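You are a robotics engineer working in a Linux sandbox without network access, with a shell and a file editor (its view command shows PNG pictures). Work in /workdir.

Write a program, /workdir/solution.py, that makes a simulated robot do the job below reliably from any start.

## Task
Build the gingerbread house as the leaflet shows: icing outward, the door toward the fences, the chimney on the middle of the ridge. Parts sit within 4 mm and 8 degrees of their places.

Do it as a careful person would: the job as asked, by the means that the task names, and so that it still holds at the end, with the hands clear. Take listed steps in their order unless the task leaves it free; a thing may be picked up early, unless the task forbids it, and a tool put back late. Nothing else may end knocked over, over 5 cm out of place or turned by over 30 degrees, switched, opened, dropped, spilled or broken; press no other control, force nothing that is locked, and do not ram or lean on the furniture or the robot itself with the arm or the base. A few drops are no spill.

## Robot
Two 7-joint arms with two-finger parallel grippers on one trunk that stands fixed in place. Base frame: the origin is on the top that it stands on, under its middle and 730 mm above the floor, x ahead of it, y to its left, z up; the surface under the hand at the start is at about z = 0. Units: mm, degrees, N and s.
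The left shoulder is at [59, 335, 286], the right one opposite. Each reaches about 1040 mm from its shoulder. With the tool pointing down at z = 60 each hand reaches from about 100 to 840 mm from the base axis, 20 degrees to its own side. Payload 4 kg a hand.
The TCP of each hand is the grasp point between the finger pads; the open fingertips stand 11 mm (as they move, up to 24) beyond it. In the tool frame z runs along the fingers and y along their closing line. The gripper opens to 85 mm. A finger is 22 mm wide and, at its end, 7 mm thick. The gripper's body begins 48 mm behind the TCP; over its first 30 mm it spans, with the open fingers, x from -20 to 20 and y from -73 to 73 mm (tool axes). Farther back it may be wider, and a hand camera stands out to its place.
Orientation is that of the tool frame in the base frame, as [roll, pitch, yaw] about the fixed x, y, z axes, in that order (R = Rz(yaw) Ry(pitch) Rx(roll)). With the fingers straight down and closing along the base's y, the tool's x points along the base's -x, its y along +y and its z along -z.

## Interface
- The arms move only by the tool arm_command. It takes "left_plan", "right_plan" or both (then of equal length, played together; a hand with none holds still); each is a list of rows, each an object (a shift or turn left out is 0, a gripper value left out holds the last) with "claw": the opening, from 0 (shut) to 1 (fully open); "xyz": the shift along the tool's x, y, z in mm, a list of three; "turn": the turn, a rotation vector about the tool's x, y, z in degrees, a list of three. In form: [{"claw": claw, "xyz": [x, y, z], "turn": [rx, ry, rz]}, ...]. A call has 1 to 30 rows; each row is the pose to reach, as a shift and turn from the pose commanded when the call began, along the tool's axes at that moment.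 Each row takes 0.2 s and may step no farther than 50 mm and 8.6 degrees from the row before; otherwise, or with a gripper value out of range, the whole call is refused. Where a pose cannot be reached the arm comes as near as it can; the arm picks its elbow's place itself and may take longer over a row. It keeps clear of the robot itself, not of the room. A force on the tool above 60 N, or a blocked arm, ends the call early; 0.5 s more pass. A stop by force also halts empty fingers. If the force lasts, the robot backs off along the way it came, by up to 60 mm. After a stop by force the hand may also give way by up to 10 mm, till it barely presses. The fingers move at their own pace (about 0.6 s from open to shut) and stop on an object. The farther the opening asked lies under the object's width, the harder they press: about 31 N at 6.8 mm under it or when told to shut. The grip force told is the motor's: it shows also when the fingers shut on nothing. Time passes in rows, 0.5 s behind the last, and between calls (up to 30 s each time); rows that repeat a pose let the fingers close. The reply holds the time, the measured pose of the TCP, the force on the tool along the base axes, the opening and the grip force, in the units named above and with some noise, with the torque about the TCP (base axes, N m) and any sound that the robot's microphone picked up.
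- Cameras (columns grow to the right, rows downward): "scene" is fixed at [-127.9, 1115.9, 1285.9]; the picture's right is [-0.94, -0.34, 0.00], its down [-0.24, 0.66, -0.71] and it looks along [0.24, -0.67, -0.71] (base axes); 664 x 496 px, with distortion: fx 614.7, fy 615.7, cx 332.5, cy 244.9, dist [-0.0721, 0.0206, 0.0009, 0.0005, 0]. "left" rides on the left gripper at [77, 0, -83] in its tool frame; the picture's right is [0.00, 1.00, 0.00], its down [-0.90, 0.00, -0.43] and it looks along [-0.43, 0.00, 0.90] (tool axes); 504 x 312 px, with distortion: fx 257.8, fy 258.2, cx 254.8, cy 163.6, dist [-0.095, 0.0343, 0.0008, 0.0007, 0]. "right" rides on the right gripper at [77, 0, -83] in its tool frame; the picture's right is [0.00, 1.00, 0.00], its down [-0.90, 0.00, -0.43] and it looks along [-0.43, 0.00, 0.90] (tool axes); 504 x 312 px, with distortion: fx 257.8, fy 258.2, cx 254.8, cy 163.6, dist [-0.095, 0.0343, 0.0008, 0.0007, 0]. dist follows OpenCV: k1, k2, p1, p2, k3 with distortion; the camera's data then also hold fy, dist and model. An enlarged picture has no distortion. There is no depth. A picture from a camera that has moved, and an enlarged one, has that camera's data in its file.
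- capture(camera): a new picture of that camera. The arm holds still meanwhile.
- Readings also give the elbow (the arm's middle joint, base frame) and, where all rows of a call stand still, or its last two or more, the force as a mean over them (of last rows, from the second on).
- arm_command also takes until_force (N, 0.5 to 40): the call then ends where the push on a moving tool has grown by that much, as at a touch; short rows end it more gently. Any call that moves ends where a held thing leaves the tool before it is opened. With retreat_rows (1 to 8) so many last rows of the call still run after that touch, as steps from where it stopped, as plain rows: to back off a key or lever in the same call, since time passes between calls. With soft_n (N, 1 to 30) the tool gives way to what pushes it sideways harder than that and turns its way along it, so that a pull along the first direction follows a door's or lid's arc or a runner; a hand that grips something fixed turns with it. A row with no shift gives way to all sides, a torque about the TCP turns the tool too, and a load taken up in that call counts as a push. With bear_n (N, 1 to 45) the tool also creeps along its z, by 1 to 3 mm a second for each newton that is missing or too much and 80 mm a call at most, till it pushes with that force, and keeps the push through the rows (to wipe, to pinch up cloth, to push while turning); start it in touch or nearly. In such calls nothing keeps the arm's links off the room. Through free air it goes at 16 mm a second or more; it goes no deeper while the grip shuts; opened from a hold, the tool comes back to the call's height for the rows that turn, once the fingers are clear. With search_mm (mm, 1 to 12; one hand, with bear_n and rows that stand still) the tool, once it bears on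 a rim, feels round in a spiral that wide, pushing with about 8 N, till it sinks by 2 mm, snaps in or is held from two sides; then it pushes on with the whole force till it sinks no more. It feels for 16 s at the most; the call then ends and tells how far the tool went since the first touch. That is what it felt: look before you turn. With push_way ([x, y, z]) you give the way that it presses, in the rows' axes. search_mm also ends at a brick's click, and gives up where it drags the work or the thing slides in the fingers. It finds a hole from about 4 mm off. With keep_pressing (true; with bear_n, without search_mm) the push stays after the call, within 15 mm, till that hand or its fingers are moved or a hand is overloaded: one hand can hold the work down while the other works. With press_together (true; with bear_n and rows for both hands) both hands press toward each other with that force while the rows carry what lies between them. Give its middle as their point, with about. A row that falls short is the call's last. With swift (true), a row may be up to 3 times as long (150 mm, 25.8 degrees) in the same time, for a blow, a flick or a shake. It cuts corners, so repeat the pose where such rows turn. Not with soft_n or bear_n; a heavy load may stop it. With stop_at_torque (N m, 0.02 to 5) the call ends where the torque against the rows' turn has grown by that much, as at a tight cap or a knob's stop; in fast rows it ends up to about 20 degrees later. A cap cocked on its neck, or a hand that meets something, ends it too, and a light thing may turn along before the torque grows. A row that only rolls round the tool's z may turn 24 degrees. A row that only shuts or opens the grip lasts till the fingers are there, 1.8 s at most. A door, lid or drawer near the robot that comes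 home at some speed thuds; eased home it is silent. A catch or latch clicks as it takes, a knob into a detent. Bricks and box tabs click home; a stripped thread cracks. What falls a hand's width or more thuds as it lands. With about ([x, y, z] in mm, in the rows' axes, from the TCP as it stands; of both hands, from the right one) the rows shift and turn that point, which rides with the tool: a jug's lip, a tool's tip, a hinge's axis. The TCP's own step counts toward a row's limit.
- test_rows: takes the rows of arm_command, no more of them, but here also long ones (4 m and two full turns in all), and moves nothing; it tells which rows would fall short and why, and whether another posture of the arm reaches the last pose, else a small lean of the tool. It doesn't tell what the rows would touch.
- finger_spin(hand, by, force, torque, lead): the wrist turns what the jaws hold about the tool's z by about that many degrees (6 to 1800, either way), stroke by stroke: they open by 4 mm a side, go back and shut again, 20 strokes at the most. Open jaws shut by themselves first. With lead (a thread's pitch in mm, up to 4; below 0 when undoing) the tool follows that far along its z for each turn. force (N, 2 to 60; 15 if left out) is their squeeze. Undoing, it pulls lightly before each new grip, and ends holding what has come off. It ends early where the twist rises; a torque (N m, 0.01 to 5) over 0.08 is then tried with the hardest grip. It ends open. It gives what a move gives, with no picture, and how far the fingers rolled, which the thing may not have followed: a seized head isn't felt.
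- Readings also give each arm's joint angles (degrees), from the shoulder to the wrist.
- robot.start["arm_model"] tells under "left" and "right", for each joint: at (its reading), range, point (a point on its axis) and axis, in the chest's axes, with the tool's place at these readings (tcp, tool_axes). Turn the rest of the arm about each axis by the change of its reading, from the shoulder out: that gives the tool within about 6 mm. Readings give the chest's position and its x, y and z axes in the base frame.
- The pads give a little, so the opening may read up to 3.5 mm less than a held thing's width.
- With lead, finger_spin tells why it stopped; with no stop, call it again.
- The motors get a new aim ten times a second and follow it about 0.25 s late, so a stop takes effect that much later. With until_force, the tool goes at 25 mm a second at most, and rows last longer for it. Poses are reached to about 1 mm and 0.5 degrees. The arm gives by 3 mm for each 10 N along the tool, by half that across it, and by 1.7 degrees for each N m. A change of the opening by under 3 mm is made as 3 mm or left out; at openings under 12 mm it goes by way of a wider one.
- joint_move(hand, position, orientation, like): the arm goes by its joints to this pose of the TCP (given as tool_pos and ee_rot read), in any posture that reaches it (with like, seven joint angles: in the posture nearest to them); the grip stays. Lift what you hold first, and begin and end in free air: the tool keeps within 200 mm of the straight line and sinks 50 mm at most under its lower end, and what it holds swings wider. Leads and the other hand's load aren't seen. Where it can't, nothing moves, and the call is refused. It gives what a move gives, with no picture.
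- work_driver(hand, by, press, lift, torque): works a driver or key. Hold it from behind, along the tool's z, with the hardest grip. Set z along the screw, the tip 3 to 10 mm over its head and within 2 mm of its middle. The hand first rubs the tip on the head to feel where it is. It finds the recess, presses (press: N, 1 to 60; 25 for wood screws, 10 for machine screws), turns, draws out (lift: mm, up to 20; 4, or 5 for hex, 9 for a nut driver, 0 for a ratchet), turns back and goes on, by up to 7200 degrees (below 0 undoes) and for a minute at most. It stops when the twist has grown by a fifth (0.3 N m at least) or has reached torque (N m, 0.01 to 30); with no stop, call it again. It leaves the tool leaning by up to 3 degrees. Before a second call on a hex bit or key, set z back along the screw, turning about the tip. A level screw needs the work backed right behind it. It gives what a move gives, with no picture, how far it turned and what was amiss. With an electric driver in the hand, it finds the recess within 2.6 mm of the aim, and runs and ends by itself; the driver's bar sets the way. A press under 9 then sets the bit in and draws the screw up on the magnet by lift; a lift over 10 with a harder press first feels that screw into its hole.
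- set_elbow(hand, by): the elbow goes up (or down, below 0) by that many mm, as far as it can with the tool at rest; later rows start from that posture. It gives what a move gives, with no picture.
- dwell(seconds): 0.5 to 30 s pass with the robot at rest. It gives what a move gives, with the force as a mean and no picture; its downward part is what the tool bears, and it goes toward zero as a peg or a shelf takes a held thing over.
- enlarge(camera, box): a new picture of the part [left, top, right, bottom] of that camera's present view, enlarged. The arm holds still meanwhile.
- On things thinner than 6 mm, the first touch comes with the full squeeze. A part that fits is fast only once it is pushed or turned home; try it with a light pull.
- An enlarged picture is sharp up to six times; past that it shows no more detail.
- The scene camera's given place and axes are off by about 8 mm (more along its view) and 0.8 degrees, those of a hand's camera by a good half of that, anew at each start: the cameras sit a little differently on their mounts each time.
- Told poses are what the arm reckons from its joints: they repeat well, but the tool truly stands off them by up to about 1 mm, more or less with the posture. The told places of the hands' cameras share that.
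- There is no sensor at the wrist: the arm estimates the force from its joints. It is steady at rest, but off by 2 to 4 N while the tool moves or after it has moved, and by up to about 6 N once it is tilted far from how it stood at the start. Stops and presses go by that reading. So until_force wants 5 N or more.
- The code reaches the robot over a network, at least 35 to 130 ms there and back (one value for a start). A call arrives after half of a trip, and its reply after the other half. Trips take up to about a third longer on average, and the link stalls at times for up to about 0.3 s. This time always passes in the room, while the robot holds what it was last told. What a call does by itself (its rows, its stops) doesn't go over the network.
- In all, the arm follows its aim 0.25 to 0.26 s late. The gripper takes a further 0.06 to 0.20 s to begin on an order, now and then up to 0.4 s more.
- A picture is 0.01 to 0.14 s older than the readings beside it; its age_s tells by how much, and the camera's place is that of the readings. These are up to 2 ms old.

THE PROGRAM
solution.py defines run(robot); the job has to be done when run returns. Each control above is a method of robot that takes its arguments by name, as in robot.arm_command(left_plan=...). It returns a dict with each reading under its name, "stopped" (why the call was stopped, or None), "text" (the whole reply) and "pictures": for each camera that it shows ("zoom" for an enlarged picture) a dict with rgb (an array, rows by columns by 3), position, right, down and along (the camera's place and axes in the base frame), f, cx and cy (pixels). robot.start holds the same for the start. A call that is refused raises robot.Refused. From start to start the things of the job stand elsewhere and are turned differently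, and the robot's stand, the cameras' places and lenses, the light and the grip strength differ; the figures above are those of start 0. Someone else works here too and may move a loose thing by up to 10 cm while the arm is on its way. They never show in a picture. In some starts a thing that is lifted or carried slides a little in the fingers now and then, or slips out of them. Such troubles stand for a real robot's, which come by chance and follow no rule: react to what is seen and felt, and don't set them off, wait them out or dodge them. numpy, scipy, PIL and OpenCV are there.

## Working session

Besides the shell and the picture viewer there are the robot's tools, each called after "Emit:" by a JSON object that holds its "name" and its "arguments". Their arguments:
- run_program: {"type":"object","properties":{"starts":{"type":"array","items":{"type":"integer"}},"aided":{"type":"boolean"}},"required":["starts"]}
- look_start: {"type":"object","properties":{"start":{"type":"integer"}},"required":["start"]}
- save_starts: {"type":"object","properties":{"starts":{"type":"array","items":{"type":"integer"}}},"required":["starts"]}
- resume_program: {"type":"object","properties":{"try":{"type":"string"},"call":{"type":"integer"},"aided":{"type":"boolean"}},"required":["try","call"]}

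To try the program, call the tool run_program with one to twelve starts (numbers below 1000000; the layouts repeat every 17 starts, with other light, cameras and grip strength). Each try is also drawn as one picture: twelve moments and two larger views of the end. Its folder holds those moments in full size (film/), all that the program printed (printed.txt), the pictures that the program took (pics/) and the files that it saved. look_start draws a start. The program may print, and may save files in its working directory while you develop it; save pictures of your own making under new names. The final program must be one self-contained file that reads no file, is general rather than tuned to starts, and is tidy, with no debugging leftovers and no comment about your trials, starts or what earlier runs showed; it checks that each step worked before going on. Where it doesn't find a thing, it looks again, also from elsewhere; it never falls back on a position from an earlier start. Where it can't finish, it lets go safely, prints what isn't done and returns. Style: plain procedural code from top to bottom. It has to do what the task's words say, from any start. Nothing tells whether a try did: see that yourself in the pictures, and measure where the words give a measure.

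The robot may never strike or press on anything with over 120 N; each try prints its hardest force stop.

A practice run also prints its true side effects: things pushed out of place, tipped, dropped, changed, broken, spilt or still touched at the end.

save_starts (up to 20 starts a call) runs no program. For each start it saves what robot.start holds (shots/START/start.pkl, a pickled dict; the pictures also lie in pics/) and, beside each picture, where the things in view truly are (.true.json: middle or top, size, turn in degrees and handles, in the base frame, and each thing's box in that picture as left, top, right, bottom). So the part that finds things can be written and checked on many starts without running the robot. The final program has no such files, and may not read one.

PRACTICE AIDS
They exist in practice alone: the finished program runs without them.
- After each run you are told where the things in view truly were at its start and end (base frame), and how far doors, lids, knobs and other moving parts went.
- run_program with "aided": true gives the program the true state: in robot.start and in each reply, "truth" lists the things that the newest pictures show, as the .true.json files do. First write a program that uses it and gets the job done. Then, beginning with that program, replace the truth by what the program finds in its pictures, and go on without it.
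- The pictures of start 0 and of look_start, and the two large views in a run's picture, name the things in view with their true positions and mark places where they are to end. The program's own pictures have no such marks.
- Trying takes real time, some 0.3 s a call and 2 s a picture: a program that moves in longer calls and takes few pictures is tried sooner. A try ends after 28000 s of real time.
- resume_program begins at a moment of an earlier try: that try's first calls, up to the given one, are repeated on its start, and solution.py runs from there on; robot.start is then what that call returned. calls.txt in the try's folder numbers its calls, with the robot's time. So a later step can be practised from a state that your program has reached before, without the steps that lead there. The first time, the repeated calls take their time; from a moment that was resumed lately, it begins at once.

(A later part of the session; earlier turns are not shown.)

Emit:
{"name": "run_program", "arguments": {"starts": [1,3,4,6,7,8], "aided": true}}

```text
start 1: the program ran to its end; ended at 258 s after 157 calls; force stops 0; side effects: ginger roof0 broken; ginger roof1 broken; picture: runs/006_start1/film.png
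truly, at the start (base frame, mm): door gable middle [470.0, 240.0, 76.0], turned -90.0 degrees; window gable middle [472.0, -300.0, 76.0], turned -90.0 degrees; gingerbread wall middle [412.0, 230.0, 49.0], turned -90.0 degrees; gingerbread wall middle [412.0, -290.0, 49.0], turned -90.0 degrees; gingerbread fir middle [357.0, 290.0, 53.0], turned -90.0 degrees; gingerbread fir middle [357.0, -350.0, 53.0], turned -90.0 degrees; gingerbread fence middle [357.0, 180.0, 32.0], turned -90.0 degrees; gingerbread fence middle [357.0, -240.0, 32.0], turned -90.0 degrees; gingerbread roof middle [260.0, 180.0, 25.0], turned 85.0 degrees; gingerbread roof middle [222.0, -282.0, 25.0], turned -125.0 degrees; gingerbread chimney middle [359.0, 350.0, 36.0], turned -33.0 degrees; candy lamp middle [267.0, -385.0, 50.0], turned -90.0 degrees; red t-shirt middle [669.0, -317.0, 31.0], its own corners (two of the hem, then the upper outer ends) [[646.0, -346.0, 1.0], [654.0, -282.0, 1.0], [646.0, -230.0, 6.0], [707.0, -356.0, 1.0]], the middle of its top edge [681.0, -296.0, 58.0], 19% lying open; gingerbread leaflet middle [638.0, -24.0, 133.0], turned -85.0 degrees; slotted base middle [332.0, -30.0, 23.0], turned -90.0 degrees; pastry board middle [357.0, -30.0, 13.0], turned -90.0 degrees
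truly, at the end (base frame, mm): door gable middle [315.0, -30.0, 84.0], turned -90.0 degrees; gingerbread wall middle [367.0, 26.0, 57.0], turned -180.0 degrees; gingerbread fir middle [282.0, 69.0, 61.0], turned -90.0 degrees; gingerbread fir middle [282.0, -128.0, 61.0], turned -90.0 degrees; gingerbread fence middle [245.0, 25.0, 40.0], turned -90.0 degrees; gingerbread fence middle [245.0, -84.0, 40.0], turned 90.0 degrees; gingerbread roof middle [367.0, -74.0, 127.0], turned 90.0 degrees; gingerbread roof middle [366.0, 14.0, 127.0], turned -90.0 degrees; gingerbread chimney middle [367.0, -30.0, 170.0], turned -90.0 degrees; candy lamp middle [267.0, -385.0, 50.0], turned -90.0 degrees; spider plant middle [590.0, 636.0, 376.0], turned -90.0 degrees; red t-shirt middle [669.0, -317.0, 31.0], its own corners (two of the hem, then the upper outer ends) [[646.0, -346.0, 1.0], [654.0, -282.0, 1.0], [646.0, -230.0, 6.0], [707.0, -356.0, 1.0]], the middle of its top edge [681.0, -296.0, 58.0], 19% lying open; folded blue t-shirt middle [638.0, -559.0, 31.0], turned -91.0 degrees; cork coaster middle [578.0, 590.0, -15.0], turned -90.0 degrees; folded yellow t-shirt middle [639.0, -565.0, 10.0], turned -93.0 degrees; top right linen drawer middle [512.0, 705.0, 46.0], slid to 0.0 (shut 0.0, open 304.0)
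truly, parts that move: top right linen drawer slides from 0 (shut) to 304 (open) mm: 0 at the start, 0 to 0 on the way, 0 at the end
 -90.0 0 [110.0, 192.0] inhand [-0.4  0.5 41. ] open 5.1
   across t 200.0 [281.0, -129.0, 149.0] -90.0 0 [108.0, 191.0] inhand [ 0.1  0.7 41.7] open 5.1
   over t 202.3 [281.0, -128.0, 80.0] -90.0 0 [39.0, 121.0] inhand [ 0.3  0.7 41. ] open 5.1
   stopped stopped in row 8 (right hand): the force on the tool changed by as much as was asked; the commanded pose now lies on the row's line, as far along as the tool got
   down t 205.5 [282.0, -128.0, 61.0] -90.0 0 [20.0, 102.0] inhand [ 0.2  0.6 41. ] open 5.1
   END t 208.4 [282.0, -128.0, 61.0] -90.0 0 [20.0, 102.0] inhand [ -0.4   0.6 199.2] open 30.0
== fence right
   above t 211.5 [357.0, -240.0, 32.0] -90.0 0 [12.0, 52.0] inhand [  1.7  -0.5 196.9] open 85.2
   grip t 215.2 [357.0, -239.0, 32.0] -90.0 0 [12.0, 52.0] inhand [-1.  -0.7 18.6] open 63.9
   out t 216.4 [356.0, -239.0, 51.0] -90.0 0 [31.0, 72.0] inhand [-0.7 -0.7 19.2] open 63.6
   up t 217.7 [357.0, -239.0, 208.0] -90.0 0 [187.0, 228.0] inhand [-0.1 -0.8 18.4] open 63.6
   across t 223.6 [245.0, -85.0, 207.0] 90.0 0 [187.0, 228.0] inhand [ 0.5 -0.1 19.2] open 63.6
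   over t 225.8 [244.0, -86.0, 56.0] 90.0 0 [36.0, 76.0] inhand [ 0.2 -0.5 18.5] open 63.6
   stopped stopped in row 8 (right hand): the force on the tool changed by as much as was asked; the commanded pose now lies on the row's line, as far along as the tool got
   down t 228.9 [245.0, -84.0, 40.0] 90.0 0 [20.0, 60.0] inhand [ 0.6  0.4 18.6] open 63.6
   END t 232.3 [245.0, -84.0, 40.0] 90.0 0 [20.0, 60.0] inhand [2.000e-01 9.000e-01 2.203e+02] open 85.2
== fence left
   above t 238.5 [357.0, 180.0, 32.0] -90.0 0 [12.0, 52.0] inhand [ -0.3  -0.4 197.8] open 85.2
   grip t 242.2 [357.0, 180.0, 32.0] -90.0 0 [12.0, 52.0] inhand [ 0.3  0.7 17.2] open 65.1
   out t 243.4 [356.0, 181.0, 54.0] -90.0 0 [34.0, 74.0] inhand [ 0.3  0.4 16.9] open 65.1
   up t 244.7 [357.0, 180.0, 209.0] -90.0 0 [189.0, 229.0] inhand [-0.2 -0.2 17.5] open 65.1
   across t 246.4 [246.0, 24.0, 208.0] -90.0 0 [188.0, 228.0] inhand [-0.5  0.  16.9] open 65.1
   over t 248.4 [245.0, 27.0, 58.0] -90.0 0 [38.0, 78.0] inhand [ 0.1  0.3 17.4] open 65.1
   stopped stopped in row 8 (left hand): the force on the tool changed by as much as was asked; the commanded pose now lies on the row's line, as far along as the tool got
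   down t 251.6 [245.0, 25.0, 40.0] -90.0 0 [20.0, 60.0] inhand [ 0.4  0.5 17.1] open 65.1
   END t 255.1 [245.0, 25.0, 40.0] -90.0 0 [20.0, 60.0] inhand [-2.000e-01  1.400e+00  2.203e+02] open 85.2

start 3: the program ran to its end; ended at 275 s after 155 calls; force stops 0; side effects: ginger fence0 broken; ginger fence1 broken; ginger roof0 broken; ginger roof1 broken; ginger chimney broken; picture: runs/006_start3/film.png
truly, at the start (base frame, mm): door gable middle [470.0, 240.0, 76.0], turned -90.0 degrees; window gable middle [472.0, -300.0, 76.0], turned -90.0 degrees; gingerbread wall middle [412.0, 230.0, 49.0], turned -90.0 degrees; gingerbread wall middle [412.0, -290.0, 49.0], turned -90.0 degrees; gingerbread fir middle [357.0, 290.0, 53.0], turned -90.0 degrees; gingerbread fir middle [357.0, -350.0, 53.0], turned -90.0 degrees; gingerbread fence middle [357.0, 180.0, 32.0], turned -90.0 degrees; gingerbread fence middle [357.0, -240.0, 32.0], turned -90.0 degrees; gingerbread roof middle [212.0, 216.0, 25.0], turned 158.0 degrees; gingerbread roof middle [230.0, -267.0, 25.0], turned -110.0 degrees; gingerbread chimney middle [357.0, 361.0, 36.0], turned 62.0 degrees; slotted base middle [332.0, -30.0, 23.0], turned -90.0 degrees; gingerbread leaflet middle [649.0, -31.0, 133.0], turned -88.0 degrees; pastry board middle [357.0, -30.0, 13.0], turned -90.0 degrees; red t-shirt middle [669.0, -317.0, 31.0], its own corners (two of the hem, then the upper outer ends) [[646.0, -346.0, 1.0], [654.0, -283.0, 1.0], [645.0, -230.0, 4.0], [707.0, -356.0, 1.0]], the middle of its top edge [681.0, -296.0, 58.0], 19% lying open
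truly, at the end (base frame, mm): door gable middle [298.0, -31.0, 84.0], turned -90.0 degrees; window gable middle [428.0, -31.0, 84.0], turned 90.0 degrees; gingerbread wall middle [367.0, 33.0, 56.0], turned 180.0 degrees; gingerbread wall middle [367.0, -92.0, 56.0], turned 0.0 degrees; gingerbread fir middle [282.0, 69.0, 61.0], turned -90.0 degrees; gingerbread fir middle [282.0, -128.0, 61.0], turned -90.0 degrees; gingerbread fence middle [245.0, 25.0, 40.0], turned -90.0 degrees; gingerbread fence middle [245.0, -85.0, 40.0], turned 90.0 degrees; gingerbread roof middle [367.0, -70.0, 78.0], turned 90.0 degrees; gingerbread roof middle [372.0, 21.0, 87.0], turned -107.0 degrees; gingerbread chimney middle [368.0, -29.0, 58.0], turned -88.0 degrees; candy lamp middle [267.0, -385.0, 50.0], turned -90.0 degrees; folded blue t-shirt middle [546.0, -563.0, 31.0], turned -89.0 degrees; folded yellow t-shirt middle [548.0, -568.0, 10.0], turned -91.0 degrees; red t-shirt middle [669.0, -317.0, 31.0], its own corners (two of the hem, then the upper outer ends) [[646.0, -346.0, 1.0], [654.0, -283.0, 1.0], [645.0, -230.0, 4.0], [707.0, -356.0, 1.0]], the middle of its top edge [681.0, -296.0, 58.0], 19% lying open; top right linen drawer middle [512.0, 704.0, 46.0], slid to 0.0 (shut 0.0, open 304.0)
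truly, parts that move: top right linen drawer slides from 0 (shut) to 304 (open) mm: 0 at the start, 0 to 0 on the way, 0 at the end
r: 1']
   above t 223.8 [357.0, -240.0, 32.0] -90.0 0 [12.0, 52.0] inhand [ -0.9  -1.2 199. ] open 85.2
   TEXT ['stops so far: 1']
   TEXT ['stops so far: 1']
   grip t 228.1 [357.0, -239.0, 32.0] -90.0 0 [12.0, 52.0] inhand [-0.9 -0.4 17.6] open 60.8
   TEXT ['stops so far: 1']
   out t 229.3 [355.0, -240.0, 53.0] -90.0 0 [32.0, 73.0] inhand [-0.7 -0.2 17.4] open 60.0
   TEXT ['stops so far: 1']
   up t 230.7 [357.0, -240.0, 208.0] -90.0 1 [188.0, 229.0] inhand [-0.  -0.2 18.2] open 60.0
   TEXT ['stops so far: 1']
   TEXT ['stops so far: 1']
   across t 236.9 [246.0, -85.0, 208.0] 90.0 0 [188.0, 228.0] inhand [-0.9 -0.1 18. ] open 60.0
   TEXT ['stops so far: 1']
   over t 239.2 [245.0, -85.0, 57.0] 90.0 0 [37.0, 77.0] inhand [-0.4  0.3 18.4] open 60.0
   TEXT ['stops so far: 1']
   stopped stopped in row 8 (right hand): the force on the tool changed by as much as was asked; the commanded pose now lies on the row's line, as far along as the tool got
   down t 241.7 [245.0, -85.0, 40.0] 90.0 0 [20.0, 60.0] inhand [-0.6  0.3 18. ] open 60.4
   TEXT ['stops so far: 1']
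   TEXT ['stops so far: 1']
   END t 245.3 [245.0, -85.0, 40.0] 90.0 0 [20.0, 60.0] inhand [ -1.2  -0.4 219.7] open 85.2
   TEXT ['stops so far: 1']
== fence left
   TEXT ['stops so far: 1']
   above t 251.9 [357.0, 180.0, 32.0] -90.0 0 [12.0, 52.0] inhand [  0.6  -0.5 198. ] open 85.2
   TEXT ['stops so far: 1']
   TEXT ['stops so far: 1']
   grip t 256.3 [357.0, 180.0, 32.0] -90.0 0 [12.0, 52.0] inhand [-0.5  0.7 18. ] open 60.4
   TEXT ['stops so far: 1']
   out t 258.0 [357.0, 181.0, 51.0] -90.0 0 [31.0, 71.0] inhand [-0.2  0.3 18.7] open 58.4
   TEXT ['stops so far: 1']
   up t 259.5 [358.0, 179.0, 208.0] -90.0 0 [188.0, 228.0] inhand [-1.  -0.4 18.9] open 58.4
   TEXT ['stops so far: 1']
   across t 261.2 [245.0, 26.0, 207.0] -90.0 0 [187.0, 227.0] inhand [-0.9  0.2 18.6] open 58.4
   TEXT ['stops so far: 1']
   over t 263.4 [246.0, 25.0, 56.0] -90.0 0 [36.0, 76.0] inhand [-1.   0.1 18.5] open 58.4
   TEXT ['stops so far: 1']
   TEXT ['stops so far: 1']
   stopped stopped in row 9 (left hand): the force on the tool changed by as much as was asked; the commanded pose now lies on the row's line, as far along as the tool got
   down t 266.9 [245.0, 25.0, 40.0] -90.0 0 [20.0, 60.0] inhand [-0.7  0.3 18.5] open 58.4
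   TEXT ['stops so far: 1']
   TEXT ['stops so far: 1']
   END t 270.8 [245.0, 25.0, 40.0] -90.0 0 [20.0, 60.0] inhand [ -0.5   1.4 220.2] open 85.2
   TEXT ['stops so far: 1']

start 4: the program ran to its end; ended at 261 s after 158 calls; force stops 0; side effects: ginger fence1 broken; ginger roof0 broken; ginger roof1 broken; picture: runs/006_start4/film.png
truly, at the start (base frame, mm): door gable middle [470.0, 240.0, 76.0], turned -90.0 degrees; window gable middle [472.0, -300.0, 76.0], turned -90.0 degrees; gingerbread wall middle [412.0, 230.0, 49.0], turned -90.0 degrees; gingerbread wall middle [412.0, -290.0, 49.0], turned -90.0 degrees; gingerbread fir middle [357.0, 290.0, 53.0], turned -90.0 degrees; gingerbread fir middle [357.0, -350.0, 53.0], turned -90.0 degrees; gingerbread fence middle [357.0, 180.0, 32.0], turned -90.0 degrees; gingerbread fence middle [357.0, -240.0, 32.0], turned -90.0 degrees; gingerbread roof middle [201.0, 233.0, 24.0], turned -66.0 degrees; gingerbread roof middle [250.0, -274.0, 25.0], turned 45.0 degrees; gingerbread chimney middle [262.0, 356.0, 36.0], turned 165.0 degrees; candy lamp middle [267.0, -385.0, 50.0], turned -90.0 degrees; red t-shirt middle [669.0, -317.0, 31.0], its own corners (two of the hem, then the upper outer ends) [[646.0, -346.0, 1.0], [654.0, -283.0, 1.0], [645.0, -230.0, 5.0], [707.0, -356.0, 1.0]], the middle of its top edge [682.0, -296.0, 58.0], 19% lying open; gingerbread leaflet middle [666.0, -17.0, 133.0], turned -88.0 degrees; slotted base middle [332.0, -30.0, 23.0], turned -90.0 degrees; pastry board middle [357.0, -30.0, 13.0], turned -90.0 degrees
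truly, at the end (base frame, mm): door gable middle [305.0, -30.0, 85.0], turned -90.0 degrees; window gable middle [428.0, -29.0, 83.0], turned 90.0 degrees; gingerbread wall middle [367.0, 33.0, 56.0], turned 180.0 degrees; gingerbread wall middle [367.0, -82.0, 56.0], turned 0.0 degrees; gingerbread fir middle [282.0, 68.0, 61.0], turned -90.0 degrees; gingerbread fir middle [282.0, -128.0, 61.0], turned -90.0 degrees; gingerbread fence middle [245.0, 25.0, 40.0], turned -90.0 degrees; gingerbread fence middle [245.0, -85.0, 40.0], turned 90.0 degrees; gingerbread roof middle [404.0, -172.0, 44.0], turned -147.0 degrees; gingerbread roof middle [373.0, 7.0, 88.0], turned 81.0 degrees; gingerbread chimney middle [262.0, 356.0, 36.0], turned 165.0 degrees; candy lamp middle [267.0, -385.0, 50.0], turned -90.0 degrees; spider plant middle [590.0, 636.0, 376.0], turned -90.0 degrees; red t-shirt middle [669.0, -317.0, 31.0], its own corners (two of the hem, then the upper outer ends) [[646.0, -346.0, 1.0], [654.0, -283.0, 1.0], [645.0, -230.0, 5.0], [707.0, -356.0, 1.0]], the middle of its top edge [682.0, -296.0, 58.0], 19% lying open; folded blue t-shirt middle [652.0, -568.0, 31.0], turned -90.0 degrees; top right linen drawer middle [512.0, 704.0, 46.0], slid to 0.0 (shut 0.0, open 304.0)
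truly, parts that move: top right linen drawer slides from 0 (shut) to 304 (open) mm: 0 at the start, 0 to 0 on the way, 0 at the end
0.9 -0.6 40.7] open 4.8
   across t 202.1 [283.0, -128.0, 151.0] -90.0 1 [110.0, 192.0] inhand [-0.6 -0.8 40.5] open 4.8
   over t 203.6 [283.0, -127.0, 81.0] -90.0 0 [40.0, 122.0] inhand [-0.9 -1.2 40.4] open 4.8
   stopped stopped in row 8 (right hand): the force on the tool changed by as much as was asked; the commanded pose now lies on the row's line, as far along as the tool got
   down t 207.1 [282.0, -128.0, 61.0] -90.0 0 [20.0, 102.0] inhand [-1.2 -0.9 40.8] open 4.8
   END t 210.9 [282.0, -128.0, 61.0] -90.0 0 [20.0, 102.0] inhand [ 1.300e+00 -1.000e-01  1.992e+02] open 30.0
== fence right
   above t 214.1 [357.0, -240.0, 32.0] -90.0 0 [12.0, 52.0] inhand [  0.9  -1.4 197.1] open 85.2
   grip t 217.8 [357.0, -241.0, 32.0] -90.0 0 [12.0, 52.0] inhand [-1.2  0.7 19. ] open 61.2
   out t 219.0 [355.0, -240.0, 50.0] -90.0 0 [30.0, 70.0] inhand [-0.8  0.3 19.6] open 60.8
   up t 220.3 [357.0, -240.0, 207.0] -90.0 0 [187.0, 227.0] inhand [-0.3  0.2 19.1] open 60.8
   across t 226.2 [247.0, -85.0, 207.0] 90.0 0 [187.0, 227.0] inhand [-2.   0.4 19.4] open 60.8
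   over t 228.4 [247.0, -85.0, 55.0] 90.0 0 [35.0, 75.0] inhand [-2.1 -0.1 19.6] open 60.8
   stopped stopped in row 7 (right hand): the force on the tool changed by as much as was asked; the commanded pose now lies on the row's line, as far along as the tool got
   down t 231.3 [245.0, -85.0, 40.0] 90.0 0 [20.0, 60.0] inhand [-1.5  0.  19.3] open 60.8
   END t 234.8 [245.0, -85.0, 40.0] 90.0 0 [20.0, 60.0] inhand [-6.000e-01  1.000e-01  2.197e+02] open 84.8
== fence left
   above t 240.9 [357.0, 180.0, 32.0] -90.0 0 [12.0, 52.0] inhand [-2.000e-01  1.000e-01  1.976e+02] open 85.2
   grip t 244.6 [357.0, 180.0, 32.0] -90.0 0 [12.0, 52.0] inhand [ 0.5  0.1 18.2] open 62.8
   out t 245.8 [356.0, 180.0, 52.0] -91.0 1 [31.0, 72.0] inhand [-0.  -0.4 17.8] open 62.8
   up t 247.1 [357.0, 179.0, 208.0] -90.0 0 [188.0, 228.0] inhand [ 0.5 -0.5 18.5] open 62.8
   across t 248.7 [245.0, 25.0, 208.0] -90.0 0 [187.0, 228.0] inhand [ 0.1  0.1 17.6] open 62.8
   over t 250.8 [246.0, 25.0, 57.0] -90.0 0 [37.0, 77.0] inhand [-0.3  0.1 17.8] open 62.8
   stopped stopped in row 8 (left hand): the force on the tool changed by as much as was asked; the commanded pose now lies on the row's line, as far along as the tool got
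   down t 254.0 [245.0, 25.0, 40.0] -90.0 0 [20.0, 60.0] inhand [-0.3 -0.1 18.1] open 62.8
   END t 257.5 [245.0, 25.0, 40.0] -90.0 0 [20.0, 60.0] inhand [-2.000e-01 -2.000e-01  2.204e+02] open 85.2

start 6: the program ran to its end; ended at 296 s after 161 calls; force stops 0; side effects: ginger roof0 broken; picture: runs/006_start6/film.png
truly, at the start (base frame, mm): door gable middle [470.0, 240.0, 76.0], turned -90.0 degrees; window gable middle [472.0, -300.0, 76.0], turned -90.0 degrees; gingerbread wall middle [412.0, 230.0, 49.0], turned -90.0 degrees; gingerbread wall middle [412.0, -290.0, 49.0], turned -90.0 degrees; gingerbread fir middle [357.0, 290.0, 53.0], turned -90.0 degrees; gingerbread fir middle [357.0, -350.0, 53.0], turned -90.0 degrees; gingerbread fence middle [357.0, 180.0, 32.0], turned -90.0 degrees; gingerbread fence middle [357.0, -240.0, 32.0], turned -90.0 degrees; gingerbread roof middle [267.0, 205.0, 25.0], turned 0.0 degrees; gingerbread roof middle [212.0, -259.0, 25.0], turned -172.0 degrees; gingerbread chimney middle [302.0, 321.0, 36.0], turned -66.0 degrees; candy lamp middle [267.0, -385.0, 50.0], turned -90.0 degrees; red t-shirt middle [669.0, -317.0, 31.0], its own corners (two of the hem, then the upper outer ends) [[646.0, -346.0, 1.0], [654.0, -283.0, 1.0], [645.0, -230.0, 1.0], [707.0, -356.0, 1.0]], the middle of its top edge [681.0, -295.0, 58.0], 20% lying open; gingerbread leaflet middle [637.0, 102.0, 133.0], turned -96.0 degrees; slotted base middle [332.0, -30.0, 23.0], turned -90.0 degrees; pastry board middle [357.0, -30.0, 13.0], turned -90.0 degrees
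truly, at the end (base frame, mm): door gable middle [311.0, -31.0, 84.0], turned -90.0 degrees; window gable middle [417.0, -31.0, 84.0], turned 90.0 degrees; gingerbread wall middle [366.0, 26.0, 57.0], turned -180.0 degrees; gingerbread fir middle [282.0, 67.0, 61.0], turned -90.0 degrees; gingerbread fir middle [282.0, -127.0, 61.0], turned -90.0 degrees; gingerbread fence middle [245.0, 25.0, 40.0], turned -90.0 degrees; gingerbread fence middle [245.0, -85.0, 40.0], turned 90.0 degrees; gingerbread roof middle [365.0, -80.0, 123.0], turned 90.0 degrees; gingerbread roof middle [369.0, 14.0, 127.0], turned 90.0 degrees; gingerbread chimney middle [367.0, -38.0, 157.0], turned -90.0 degrees; candy lamp middle [267.0, -385.0, 50.0], turned -90.0 degrees; spider plant middle [590.0, 636.0, 376.0], turned -90.0 degrees; red t-shirt middle [669.0, -317.0, 31.0], its own corners (two of the hem, then the upper outer ends) [[646.0, -346.0, 1.0], [654.0, -283.0, 1.0], [645.0, -230.0, 1.0], [707.0, -356.0, 1.0]], the middle of its top edge [681.0, -295.0, 58.0], 20% lying open; folded blue t-shirt middle [656.0, -523.0, 31.0], turned -89.0 degrees; folded yellow t-shirt middle [659.0, -527.0, 10.0], turned -90.0 degrees; top right linen drawer middle [512.0, 704.0, 46.0], slid to 0.0 (shut 0.0, open 304.0)
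truly, parts that move: top right linen drawer slides from 0 (shut) to 304 (open) mm: 0 at the start, 0 to 0 on the way, 0 at the end
50.0, 151.0] -90.0 1 [110.0, 192.0] inhand [ 0.3  0.4 41.2] open 6.4
   across t 234.7 [283.0, -130.0, 150.0] -90.0 0 [109.0, 191.0] inhand [ 0.8  0.  41.2] open 6.4
   over t 237.1 [281.0, -129.0, 80.0] -90.0 0 [39.0, 121.0] inhand [ 0.9  1.1 41.2] open 6.4
   stopped stopped in row 8 (right hand): the force on the tool changed by as much as was asked; the commanded pose now lies on the row's line, as far along as the tool got
   down t 240.5 [282.0, -127.0, 61.0] -90.0 0 [20.0, 102.0] inhand [ 0.3  0.9 41.1] open 6.4
   END t 243.5 [282.0, -127.0, 61.0] -90.0 0 [20.0, 102.0] inhand [ -0.7   0.3 199.1] open 30.1
== fence right
   above t 246.7 [357.0, -240.0, 32.0] -90.0 0 [12.0, 52.0] inhand [  0.3  -0.7 197.7] open 85.1
   grip t 250.6 [357.0, -240.0, 32.0] -90.0 0 [12.0, 52.0] inhand [-0.3  0.3 17.4] open 64.8
   out t 251.8 [357.0, -240.0, 54.0] -90.0 0 [34.0, 74.0] inhand [-0.1  0.3 17.6] open 64.3
   up t 253.3 [357.0, -240.0, 208.0] -90.0 0 [188.0, 228.0] inhand [ 0.3  0.2 17.6] open 64.3
   across t 259.5 [244.0, -86.0, 209.0] 90.0 0 [189.0, 229.0] inhand [ 0.7 -1.  17.2] open 64.3
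   over t 261.7 [243.0, -86.0, 57.0] 90.0 0 [37.0, 78.0] inhand [ 1.3 -0.6 17.8] open 64.3
   stopped stopped in row 8 (right hand): the force on the tool changed by as much as was asked; the commanded pose now lies on the row's line, as far along as the tool got
   down t 265.0 [245.0, -85.0, 40.0] 90.0 0 [20.0, 60.0] inhand [ 1.7 -0.9 17.5] open 64.3
   END t 268.6 [245.0, -85.0, 40.0] 90.0 0 [20.0, 60.0] inhand [ -0.3  -1.1 219.5] open 85.1
== fence left
   above t 275.6 [357.0, 180.0, 32.0] -90.0 0 [12.0, 52.0] inhand [ -0.6   0.9 198.3] open 85.1
   grip t 279.5 [357.0, 180.0, 32.0] -90.0 0 [12.0, 52.0] inhand [ 0.4 -0.5 17.7] open 64.8
   out t 280.7 [357.0, 179.0, 53.0] -90.0 0 [33.0, 73.0] inhand [ 0.4 -0.6 17.3] open 64.3
   up t 282.3 [356.0, 179.0, 208.0] -90.0 0 [188.0, 229.0] inhand [ 0.4 -0.6 18.3] open 64.3
   across t 283.9 [244.0, 24.0, 207.0] -90.0 0 [187.0, 227.0] inhand [ 0.7 -0.3 18. ] open 64.3
   over t 286.1 [245.0, 25.0, 57.0] -90.0 0 [37.0, 77.0] inhand [ 0.1 -0.4 17.5] open 64.3
   stopped stopped in row 8 (left hand): the force on the tool changed by as much as was asked; the commanded pose now lies on the row's line, as far along as the tool got
   down t 288.4 [245.0, 25.0, 40.0] -90.0 0 [20.0, 60.0] inhand [ 0.7 -0.6 18.1] open 64.3
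   END t 292.2 [245.0, 25.0, 40.0] -90.0 0 [20.0, 60.0] inhand [ 2.000e-01 -5.000e-01  2.203e+02] open 85.1

start 7: the program ran to its end; ended at 276 s after 164 calls; force stops 3, the hardest at 78 N; side effects: ginger door broken; ginger fence1 broken; ginger roof0 broken; pressed on foam panel with the arm or base; picture: runs/006_start7/film.png
truly, at the start (base frame, mm): door gable middle [470.0, 240.0, 76.0], turned -90.0 degrees; window gable middle [472.0, -300.0, 76.0], turned -90.0 degrees; gingerbread wall middle [412.0, 230.0, 49.0], turned -90.0 degrees; gingerbread wall middle [412.0, -290.0, 49.0], turned -90.0 degrees; gingerbread fir middle [357.0, 290.0, 53.0], turned -90.0 degrees; gingerbread fir middle [357.0, -350.0, 53.0], turned -90.0 degrees; gingerbread fence middle [357.0, 180.0, 32.0], turned -90.0 degrees; gingerbread fence middle [357.0, -240.0, 32.0], turned -90.0 degrees; gingerbread roof middle [214.0, 216.0, 25.0], turned 130.0 degrees; gingerbread roof middle [246.0, -250.0, 25.0], turned 118.0 degrees; gingerbread chimney middle [253.0, 351.0, 36.0], turned -168.0 degrees; red t-shirt middle [669.0, -317.0, 31.0], its own corners (two of the hem, then the upper outer ends) [[646.0, -346.0, 1.0], [654.0, -283.0, 1.0], [645.0, -230.0, 4.0], [707.0, -356.0, 1.0]], the middle of its top edge [681.0, -296.0, 58.0], 19% lying open; slotted base middle [332.0, -30.0, 23.0], turned -90.0 degrees; pastry board middle [357.0, -30.0, 13.0], turned -90.0 degrees; gingerbread leaflet middle [661.0, -37.0, 133.0], turned -87.0 degrees; folded blue t-shirt middle [633.0, -564.0, 31.0], turned -90.0 degrees
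truly, at the end (base frame, mm): door gable middle [300.0, -30.0, 82.0], turned -90.0 degrees; window gable middle [430.0, -31.0, 83.0], turned 90.0 degrees; gingerbread wall middle [404.0, 108.0, 34.0], turned 150.0 degrees; gingerbread fir middle [283.0, 68.0, 61.0], turned -90.0 degrees; gingerbread fir middle [282.0, -128.0, 61.0], turned -90.0 degrees; gingerbread fence middle [245.0, 25.0, 40.0], turned -90.0 degrees; gingerbread fence middle [245.0, -86.0, 40.0], turned 90.0 degrees; gingerbread roof middle [371.0, -74.0, 93.0], turned 100.0 degrees; gingerbread roof middle [246.0, -250.0, 25.0], turned 118.0 degrees; gingerbread chimney middle [253.0, 351.0, 36.0], turned -168.0 degrees; candy lamp middle [267.0, -385.0, 50.0], turned -90.0 degrees; spider plant middle [590.0, 636.0, 376.0], turned -90.0 degrees; red t-shirt middle [669.0, -317.0, 31.0], its own corners (two of the hem, then the upper outer ends) [[646.0, -346.0, 1.0], [654.0, -283.0, 1.0], [645.0, -230.0, 4.0], [707.0, -356.0, 1.0]], the middle of its top edge [681.0, -296.0, 58.0], 19% lying open; folded blue t-shirt middle [633.0, -564.0, 31.0], turned -90.0 degrees; folded yellow t-shirt middle [634.0, -570.0, 10.0], turned -92.0 degrees; top right linen drawer middle [512.0, 704.0, 46.0], slid to 0.0 (shut 0.0, open 304.0)
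truly, parts that move: top right linen drawer slides from 0 (shut) to 304 (open) mm: 0 at the start, 0 to 0 on the way, 0 at the end
s so far: 10, the hardest at 78 N']
   TEXT ['hardest press of base, trunk or arm so far: 297 N', 'stops so far: 10, the hardest at 78 N']
   END t 248.6 [245.0, -86.0, 40.0] 90.0 0 [20.0, 60.0] inhand [  0.6  -1.5 220.3] open 85.3
   TEXT ['hardest press of base, trunk or arm so far: 297 N', 'stops so far: 10, the hardest at 78 N']
== fence left
   TEXT ['hardest press of base, trunk or arm so far: 297 N', 'stops so far: 10, the hardest at 78 N']
   above t 254.9 [357.0, 180.0, 32.0] -90.0 0 [12.0, 52.0] inhand [ -0.7   0.3 197.9] open 85.3
   TEXT ['hardest press of base, trunk or arm so far: 297 N', 'stops so far: 10, the hardest at 78 N']
   TEXT ['hardest press of base, trunk or arm so far: 297 N', 'stops so far: 10, the hardest at 78 N']
   grip t 258.6 [357.0, 180.0, 32.0] -90.0 0 [12.0, 52.0] inhand [ 0.1  0.1 17.9] open 61.6
   TEXT ['hardest press of base, trunk or arm so far: 297 N', 'stops so far: 10, the hardest at 78 N']
   out t 259.8 [357.0, 180.0, 53.0] -90.0 0 [33.0, 73.0] inhand [ 0.1 -0.3 18.1] open 61.6
   TEXT ['hardest press of base, trunk or arm so far: 297 N', 'stops so far: 10, the hardest at 78 N']
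   up t 261.1 [358.0, 180.0, 207.0] -90.0 0 [187.0, 228.0] inhand [-0.2  0.  18.5] open 61.6
   TEXT ['hardest press of base, trunk or arm so far: 297 N', 'stops so far: 10, the hardest at 78 N']
   across t 262.9 [244.0, 25.0, 208.0] -90.0 0 [188.0, 228.0] inhand [-0.3  0.3 17.6] open 61.6
   TEXT ['hardest press of base, trunk or arm so far: 297 N', 'stops so far: 10, the hardest at 78 N']
   over t 265.0 [246.0, 26.0, 58.0] -90.0 0 [38.0, 78.0] inhand [-0.1  0.1 17.5] open 61.6
   TEXT ['hardest press of base, trunk or arm so far: 297 N', 'stops so far: 10, the hardest at 78 N']
   TEXT ['hardest press of base, trunk or arm so far: 297 N', 'stops so far: 10, the hardest at 78 N']
   stopped stopped in row 8 (left hand): the force on the tool changed by as much as was asked; the commanded pose now lies on the row's line, as far along as the tool got
   down t 268.1 [245.0, 25.0, 40.0] -90.0 0 [20.0, 60.0] inhand [-0.2 -0.1 18.1] open 61.6
   TEXT ['hardest press of base, trunk or arm so far: 297 N', 'stops so far: 10, the hardest at 78 N']
   TEXT ['hardest press of base, trunk or arm so far: 297 N', 'stops so far: 10, the hardest at 78 N']
   END t 271.7 [245.0, 25.0, 40.0] -90.0 0 [20.0, 60.0] inhand [  0.7   0.4 219.5] open 85.3
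   TEXT ['hardest press of base, trunk or arm so far: 297 N', 'stops so far: 10, the hardest at 78 N']

start 8: the program ran to its end; ended at 308 s after 186 calls; force stops 0; side effects: ginger side0 broken; ginger fence0 broken; ginger fence1 broken; ginger roof0 broken; ginger roof1 broken; ginger chimney broken; picture: runs/006_start8/film.png
truly, at the start (base frame, mm): door gable middle [470.0, 240.0, 76.0], turned -90.0 degrees; window gable middle [472.0, -300.0, 76.0], turned -90.0 degrees; gingerbread wall middle [412.0, 230.0, 49.0], turned -90.0 degrees; gingerbread wall middle [412.0, -290.0, 49.0], turned -90.0 degrees; gingerbread fir middle [357.0, 290.0, 53.0], turned -90.0 degrees; gingerbread fir middle [357.0, -350.0, 53.0], turned -90.0 degrees; gingerbread fence middle [357.0, 180.0, 32.0], turned -90.0 degrees; gingerbread fence middle [357.0, -240.0, 32.0], turned -90.0 degrees; gingerbread roof middle [261.0, 239.0, 25.0], turned -87.0 degrees; gingerbread roof middle [252.0, -262.0, 25.0], turned -166.0 degrees; gingerbread chimney middle [224.0, 150.0, 36.0], turned -95.0 degrees; candy lamp middle [267.0, -385.0, 50.0], turned -90.0 degrees; gingerbread leaflet middle [650.0, 56.0, 133.0], turned -97.0 degrees; slotted base middle [332.0, -30.0, 23.0], turned -90.0 degrees; pastry board middle [357.0, -30.0, 13.0], turned -90.0 degrees; red t-shirt middle [669.0, -317.0, 31.0], its own corners (two of the hem, then the upper outer ends) [[646.0, -346.0, 1.0], [654.0, -283.0, 1.0], [645.0, -230.0, 1.0], [707.0, -356.0, 1.0]], the middle of its top edge [681.0, -295.0, 58.0], 20% lying open
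truly, at the end (base frame, mm): door gable middle [304.0, -30.0, 83.0], turned -91.0 degrees; window gable middle [433.0, -31.0, 85.0], turned 89.0 degrees; gingerbread wall middle [373.0, 17.0, 76.0], turned 170.0 degrees; gingerbread wall middle [367.0, -93.0, 56.0], turned -1.0 degrees; gingerbread fir middle [289.0, 68.0, 61.0], turned -91.0 degrees; gingerbread fir middle [282.0, -128.0, 61.0], turned -91.0 degrees; gingerbread fence middle [260.0, 24.0, 38.0], turned -88.0 degrees; gingerbread fence middle [246.0, -84.0, 40.0], turned 90.0 degrees; gingerbread roof middle [375.0, -75.0, 92.0], turned -73.0 degrees; gingerbread roof middle [399.0, 112.0, 43.0], turned 124.0 degrees; gingerbread chimney middle [387.0, -26.0, 44.0], turned -106.0 degrees; candy lamp middle [267.0, -385.0, 50.0], turned -90.0 degrees; red t-shirt middle [669.0, -317.0, 31.0], its own corners (two of the hem, then the upper outer ends) [[646.0, -346.0, 1.0], [654.0, -283.0, 1.0], [645.0, -230.0, 1.0], [707.0, -356.0, 1.0]], the middle of its top edge [681.0, -295.0, 58.0], 20% lying open; folded blue t-shirt middle [649.0, -565.0, 31.0], turned -87.0 degrees; top right linen drawer middle [512.0, 704.0, 46.0], slid to 0.0 (shut 0.0, open 304.0); folded yellow t-shirt middle [654.0, -568.0, 10.0], turned -88.0 degrees
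truly, parts that move: top right linen drawer slides from 0 (shut) to 304 (open) mm: 0 at the start, 0 to 0 on the way, 0 at the end
.0] 90.0 0 [186.0, 226.0] inhand [-2.1 -0.1 19.3] open 60.0
   over t 265.0 [247.0, -86.0, 56.0] 90.0 0 [36.0, 76.0] inhand [-2.9 -0.3 19.3] open 60.0
   stopped stopped in row 8 (right hand): the force on the tool changed by as much as was asked; the commanded pose now lies on the row's line, as far along as the tool got
   down t 268.3 [246.0, -85.0, 40.0] 90.0 0 [20.0, 60.0] inhand [-3.1 -0.7 19.2] open 60.0
   END t 272.1 [246.0, -84.0, 40.0] 90.0 0 [20.0, 60.0] inhand [ -1.2   1.1 219.6] open 85.2
== fence left
   above t 278.3 [357.0, 180.0, 32.0] -90.0 0 [12.0, 52.0] inhand [ -0.8  -0.3 197.6] open 85.2
   grip t 282.7 [357.0, 179.0, 32.0] -90.0 0 [12.0, 52.0] inhand [ 0.9 -0.5 19.2] open 55.7
   out t 284.4 [356.0, 180.0, 49.0] -90.0 1 [29.0, 69.0] inhand [ 0.9 -0.5 19.6] open 53.5
   up t 285.8 [356.0, 180.0, 207.0] -91.0 1 [187.0, 227.0] inhand [ 0.1 -0.1 20. ] open 53.5
   across t 288.2 [247.0, 25.0, 206.0] -90.0 0 [186.0, 226.0] inhand [ 0.7 -0.2 19.6] open 53.5
   over t 290.4 [244.0, 26.0, 55.0] -90.0 1 [35.0, 75.0] inhand [ 0.5  0.6 19.6] open 53.5
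   stopped stopped in row 3 (left hand): the force on the tool changed by as much as was asked; the commanded pose now lies on the row's line, as far along as the tool got
   down t 292.6 [245.0, 25.0, 54.0] -90.0 0 [34.0, 74.0] inhand [ 0.6  0.5 19.6] open 53.5
   over t 293.6 [245.0, 25.0, 55.0] -90.0 0 [35.0, 75.0] inhand [-0.1  0.2 19.9] open 53.5
   stopped stopped in row 2 (left hand): the force on the tool changed by as much as was asked; the commanded pose now lies on the row's line, as far along as the tool got
   down t 294.7 [245.0, 25.0, 54.0] -90.0 0 [34.0, 74.0] inhand [ 0.2  0.4 19.5] open 53.5
   over t 295.7 [244.0, 25.0, 55.0] -90.0 0 [35.0, 76.0] inhand [ 0.7  0.2 20.2] open 53.5
   stopped stopped in row 3 (left hand): the force on the tool changed by as much as was asked; the commanded pose now lies on the row's line, as far along as the tool got
   down t 297.8 [246.0, 25.0, 54.0] -90.0 1 [34.0, 74.0] inhand [ 0.1 -0.  19.7] open 53.5
   over t 298.8 [245.0, 25.0, 55.0] -90.0 0 [35.0, 75.0] inhand [ 0.1 -0.7 19.7] open 53.5
   stopped stopped in row 2 (left hand): the force on the tool changed by as much as was asked; the commanded pose now lies on the row's line, as far along as the tool got
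   down t 299.8 [245.0, 25.0, 54.0] -90.0 0 [34.0, 74.0] inhand [ 0.2 -0.4 19.8] open 53.5
   END t 304.9 [260.0, 24.0, 38.0] -88.0 90 [34.0, 41.0] inhand [-15.5  -1.1 221.8] open 85.2
```

```bash
cd /workdir; f(){ grep -v "stops so far: [0-9]*\(, the hardest at 78 N\)\?'\]$" runs/006_start$1/printed.txt | sed 's/; the commanded pose now.*//; s/stopped stopped in //; s/the force on the tool changed by as much as was asked/force/; s/\.0\b//g; s/  */ /g' ; }; echo; f 1 | sed -n '/== roof right/,/== fir left/p' | cut -c1-150; echo ------3; f 3 | sed -n '/== roof right/,/== fir left/p' | cut -c1-150; for s in 1 3 4 6 7 8; do echo S$s; grep TEXT runs/006_start$s/printed.txt | sort | uniq -c | sort -rn | cut -c1-220; done
```

```text
== roof right
 above t 98.3 [260, 180, 25] 85 0 [12, 37] inhand [ 14.6 -25. 193.6] open 46.8
 grip t 103.7 [258, 180, 25] 85 0 [12, 37] inhand [-0.6 -1.8 19.5] open 18
 up t 105.4 [258, 180, 220] 86 0 [207, 233] inhand [-0.1 -1.3 20.4] open 17.1
 across t 108.6 [366, -98, 218] 91 40 [179, 258] inhand [-0.3 -0.9 20.5] open 17.1
 over t 110.7 [366, -77, 134] 91 40 [95, 173] inhand [ 0.4 -1. 20.4] open 17.1
 row 7 (right hand): force
 down t 112.6 [367, -72, 128] 91 40 [89, 168] inhand [-0.1 -0.9 20.5] open 17.1
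 err [ 0.9 -0.25 0.67 -0.1 -0.08 0.04]
 END t 115.3 [367, -73, 127] 90 40 [89, 166] inhand [ -1.2 0.9 100. ] open 43.2
== roof left
 above t 122 [222, -282, 25] -125 0 [12, 37] inhand [ 16. 23.6 195.3] open 46.8
 grip t 127.1 [222, -282, 25] -125 0 [12, 37] inhand [-0. 0.1 19.3] open 17.7
 up t 128.7 [222, -282, 220] -125 0 [207, 233] inhand [ 0.3 0.1 20.2] open 16.8
 across t 131.5 [367, 37, 219] -90 40 [180, 257] inhand [ 0.7 -0.2 19.7] open 16.5
 over t 132.8 [367, 17, 134] -90 40 [95, 172] inhand [ 0.4 0.1 19.3] open 16.5
 row 7 (left hand): force
 down t 134.8 [367, 12, 129] -90 40 [90, 167] inhand [ 0.2 0.4 19. ] open 16.5
 err [ 0.4 -0.45 0.27 -0. -0.15 0.03]
 END t 137.5 [366, 13, 127] -90 40 [89, 166] inhand [-0.8 0.9 99.6] open 42.3
== chimney
 above t 139.5 [359, 350, 36] -33 0 [12, 59] inhand [ -2.6 -0.3 182.6] open 59.1
 grip t 144.8 [359, 351, 36] -33 0 [12, 59] inhand [-0.6 0.2 25.3] open 26.1
 up t 146.4 [359, 350, 225] -33 0 [201, 248] inhand [-0. 0.2 25.5] open 26.1
 over t 149.1 [368, -30, 223] -90 0 [199, 247] inhand [-0.7 0.4 25.9] open 26.1
 row 20 (left hand): force
 down t 153.7 [367, -30, 170] -90 0 [147, 194] inhand [-0.4 0.4 26.1] open 26.1
 END t 156.4 [367, -30, 170] -90 0 [146, 193] inhand [ 0.9 0.6 129.8] open 60
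== fir left
------3
== roof right
 above t 102.8 [212, 216, 25] 158 0 [12, 37] inhand [ 17.4 -24.9 193.8] open 46.8
 grip t 109.6 [212, 217, 25] 158 0 [12, 37] inhand [ 0.2 -0. 19. ] open 16.4
 up t 111.4 [212, 216, 220] 158 0 [207, 233] inhand [-0.7 0.2 19.7] open 14.8
 across t 114.2 [368, -98, 219] 90 40 [180, 257] inhand [ 0.5 0.2 19.3] open 14.4
 over t 115.6 [367, -77, 134] 90 40 [95, 173] inhand [-0.1 0.5 19.5] open 14.4
 down t 117.7 [368, -68, 124] 90 40 [85, 163] inhand [ 0.5 0.4 19.6] open 14.4
 err [ 0.5 3.85 -4.43 -0.1 -0.38 -0.12]
 row 3 (right hand): the arm was blocked (upper arm on something outside); the commanded pose is now the measured one
 END t 121 [367, -77, 81] 90 67 [34, 128] inhand [-35.7 -0. 130.6] open 42
== roof left
 above t 127.4 [230, -267, 25] -110 0 [12, 37] inhand [ 14.9 25. 195.2] open 46.8
 grip t 132.9 [231, -267, 25] -110 0 [12, 37] inhand [-0.2 -0.6 19.3] open 16.8
 up t 134.5 [230, -266, 221] -110 0 [208, 234] inhand [-0.3 -0.2 20. ] open 15.6
 across t 137.2 [369, 37, 217] -91 40 [178, 257] inhand [-0.2 -0.8 19.9] open 15.6
 over t 138.6 [368, 17, 134] -90 40 [95, 173] inhand [ 0.5 -0.6 19.4] open 15.6
 down t 140.8 [367, 9, 124] -91 40 [84, 164] inhand [-0.2 -0.1 19.5] open 15.6
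 err [-0.2 -3.45 -4.03 -0.1 -0.31 0.06]
 END t 143.6 [367, 19, 92] -95 63 [44, 140] inhand [-28.6 -1.4 122.7] open 42.4
== chimney
 above t 146.1 [357, 361, 36] 62 0 [12, 59] inhand [ -0.7 0.8 184.1] open 59.2
 grip t 151.9 [357, 361, 36] 62 0 [12, 59] inhand [-0.1 -0.6 25.9] open 28.8
 up t 153.7 [357, 361, 223] 62 0 [199, 246] inhand [-0.5 -0.6 26. ] open 28.8
 over t 158.7 [367, -29, 222] -90 0 [198, 246] inhand [-0. -0.1 26.5] open 28.8
 down t 163.4 [368, -30, 162] -90 0 [139, 186] inhand [-0.6 0.2 26.6] open 28.8
 END t 166.5 [369, -29, 58] -88 0 [34, 81] inhand [ -1.8 1.9 241.1] open 59.6
== fir left
S1
S3
     67    TEXT ['stops so far: 1']
      1    TEXT ['the right upper arm leant on something, up to 36 N', 'stops so far: 1']
      1    TEXT ['the right upper arm leant on something, up to 22 N', 'stops so far: 1']
      1    TEXT ['heard: thud', 'stops so far: 1']
S4
      1    TEXT ['left hand out of reach, approached as far as the arm can: row 4 (row 4: joint 4 at its end (1 is at the shoulder); short by 16.0 mm and 0.0 degrees)']
S6
S7
     66    TEXT ['hardest press of base, trunk or arm so far: 297 N', 'stops so far: 10, the hardest at 78 N']
      3    TEXT ['hardest press of base, trunk or arm so far: 297 N', 'stops so far: 8, the hardest at 78 N']
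      1    TEXT ['the right upper arm leant on something, up to 65 N', 'hardest press of base, trunk or arm so far: 40 N', 'stops so far: 1']
      1    TEXT ['the right upper arm leant on something, up to 49 N', 'hardest press of base, trunk or arm so far: 40 N', 'stops so far: 2']
      1    TEXT ['the right upper arm leant on something, up to 305 N', 'hardest press of base, trunk or arm so far: 297 N', 'stops so far: 4']
      1    TEXT ['the right upper arm leant on something, up to 234 N', 'hardest press of base, trunk or arm so far: 297 N', 'stops so far: 6']
      1    TEXT ['the right upper arm leant on something, up to 218 N', 'hardest press of base, trunk or arm so far: 297 N', 'stops so far: 5']
      1    TEXT ['the right upper arm leant on something, up to 191 N', 'hardest press of base, trunk or arm so far: 188 N', 'stops so far: 3']
      1    TEXT ['left hand out of reach, approached as far as the arm can: row 2 (row 2: joint 4 at its end (1 is at the shoulder); short by 11.0 mm and 1.0 degrees)', 'hardest press of base, trunk or arm so far: 297 N'
      1    TEXT ['heard: thud']
      1    TEXT ['hardest press of base, trunk or arm so far: 297 N', 'stops so far: 9, the hardest at 78 N']
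      1    TEXT ['hardest press of base, trunk or arm so far: 297 N', 'stops so far: 7, the hardest at 78 N']
      1    TEXT ['hardest press of base, trunk or arm so far: 297 N', 'stops so far: 5']
S8
      1    TEXT ['heard: thud']
```

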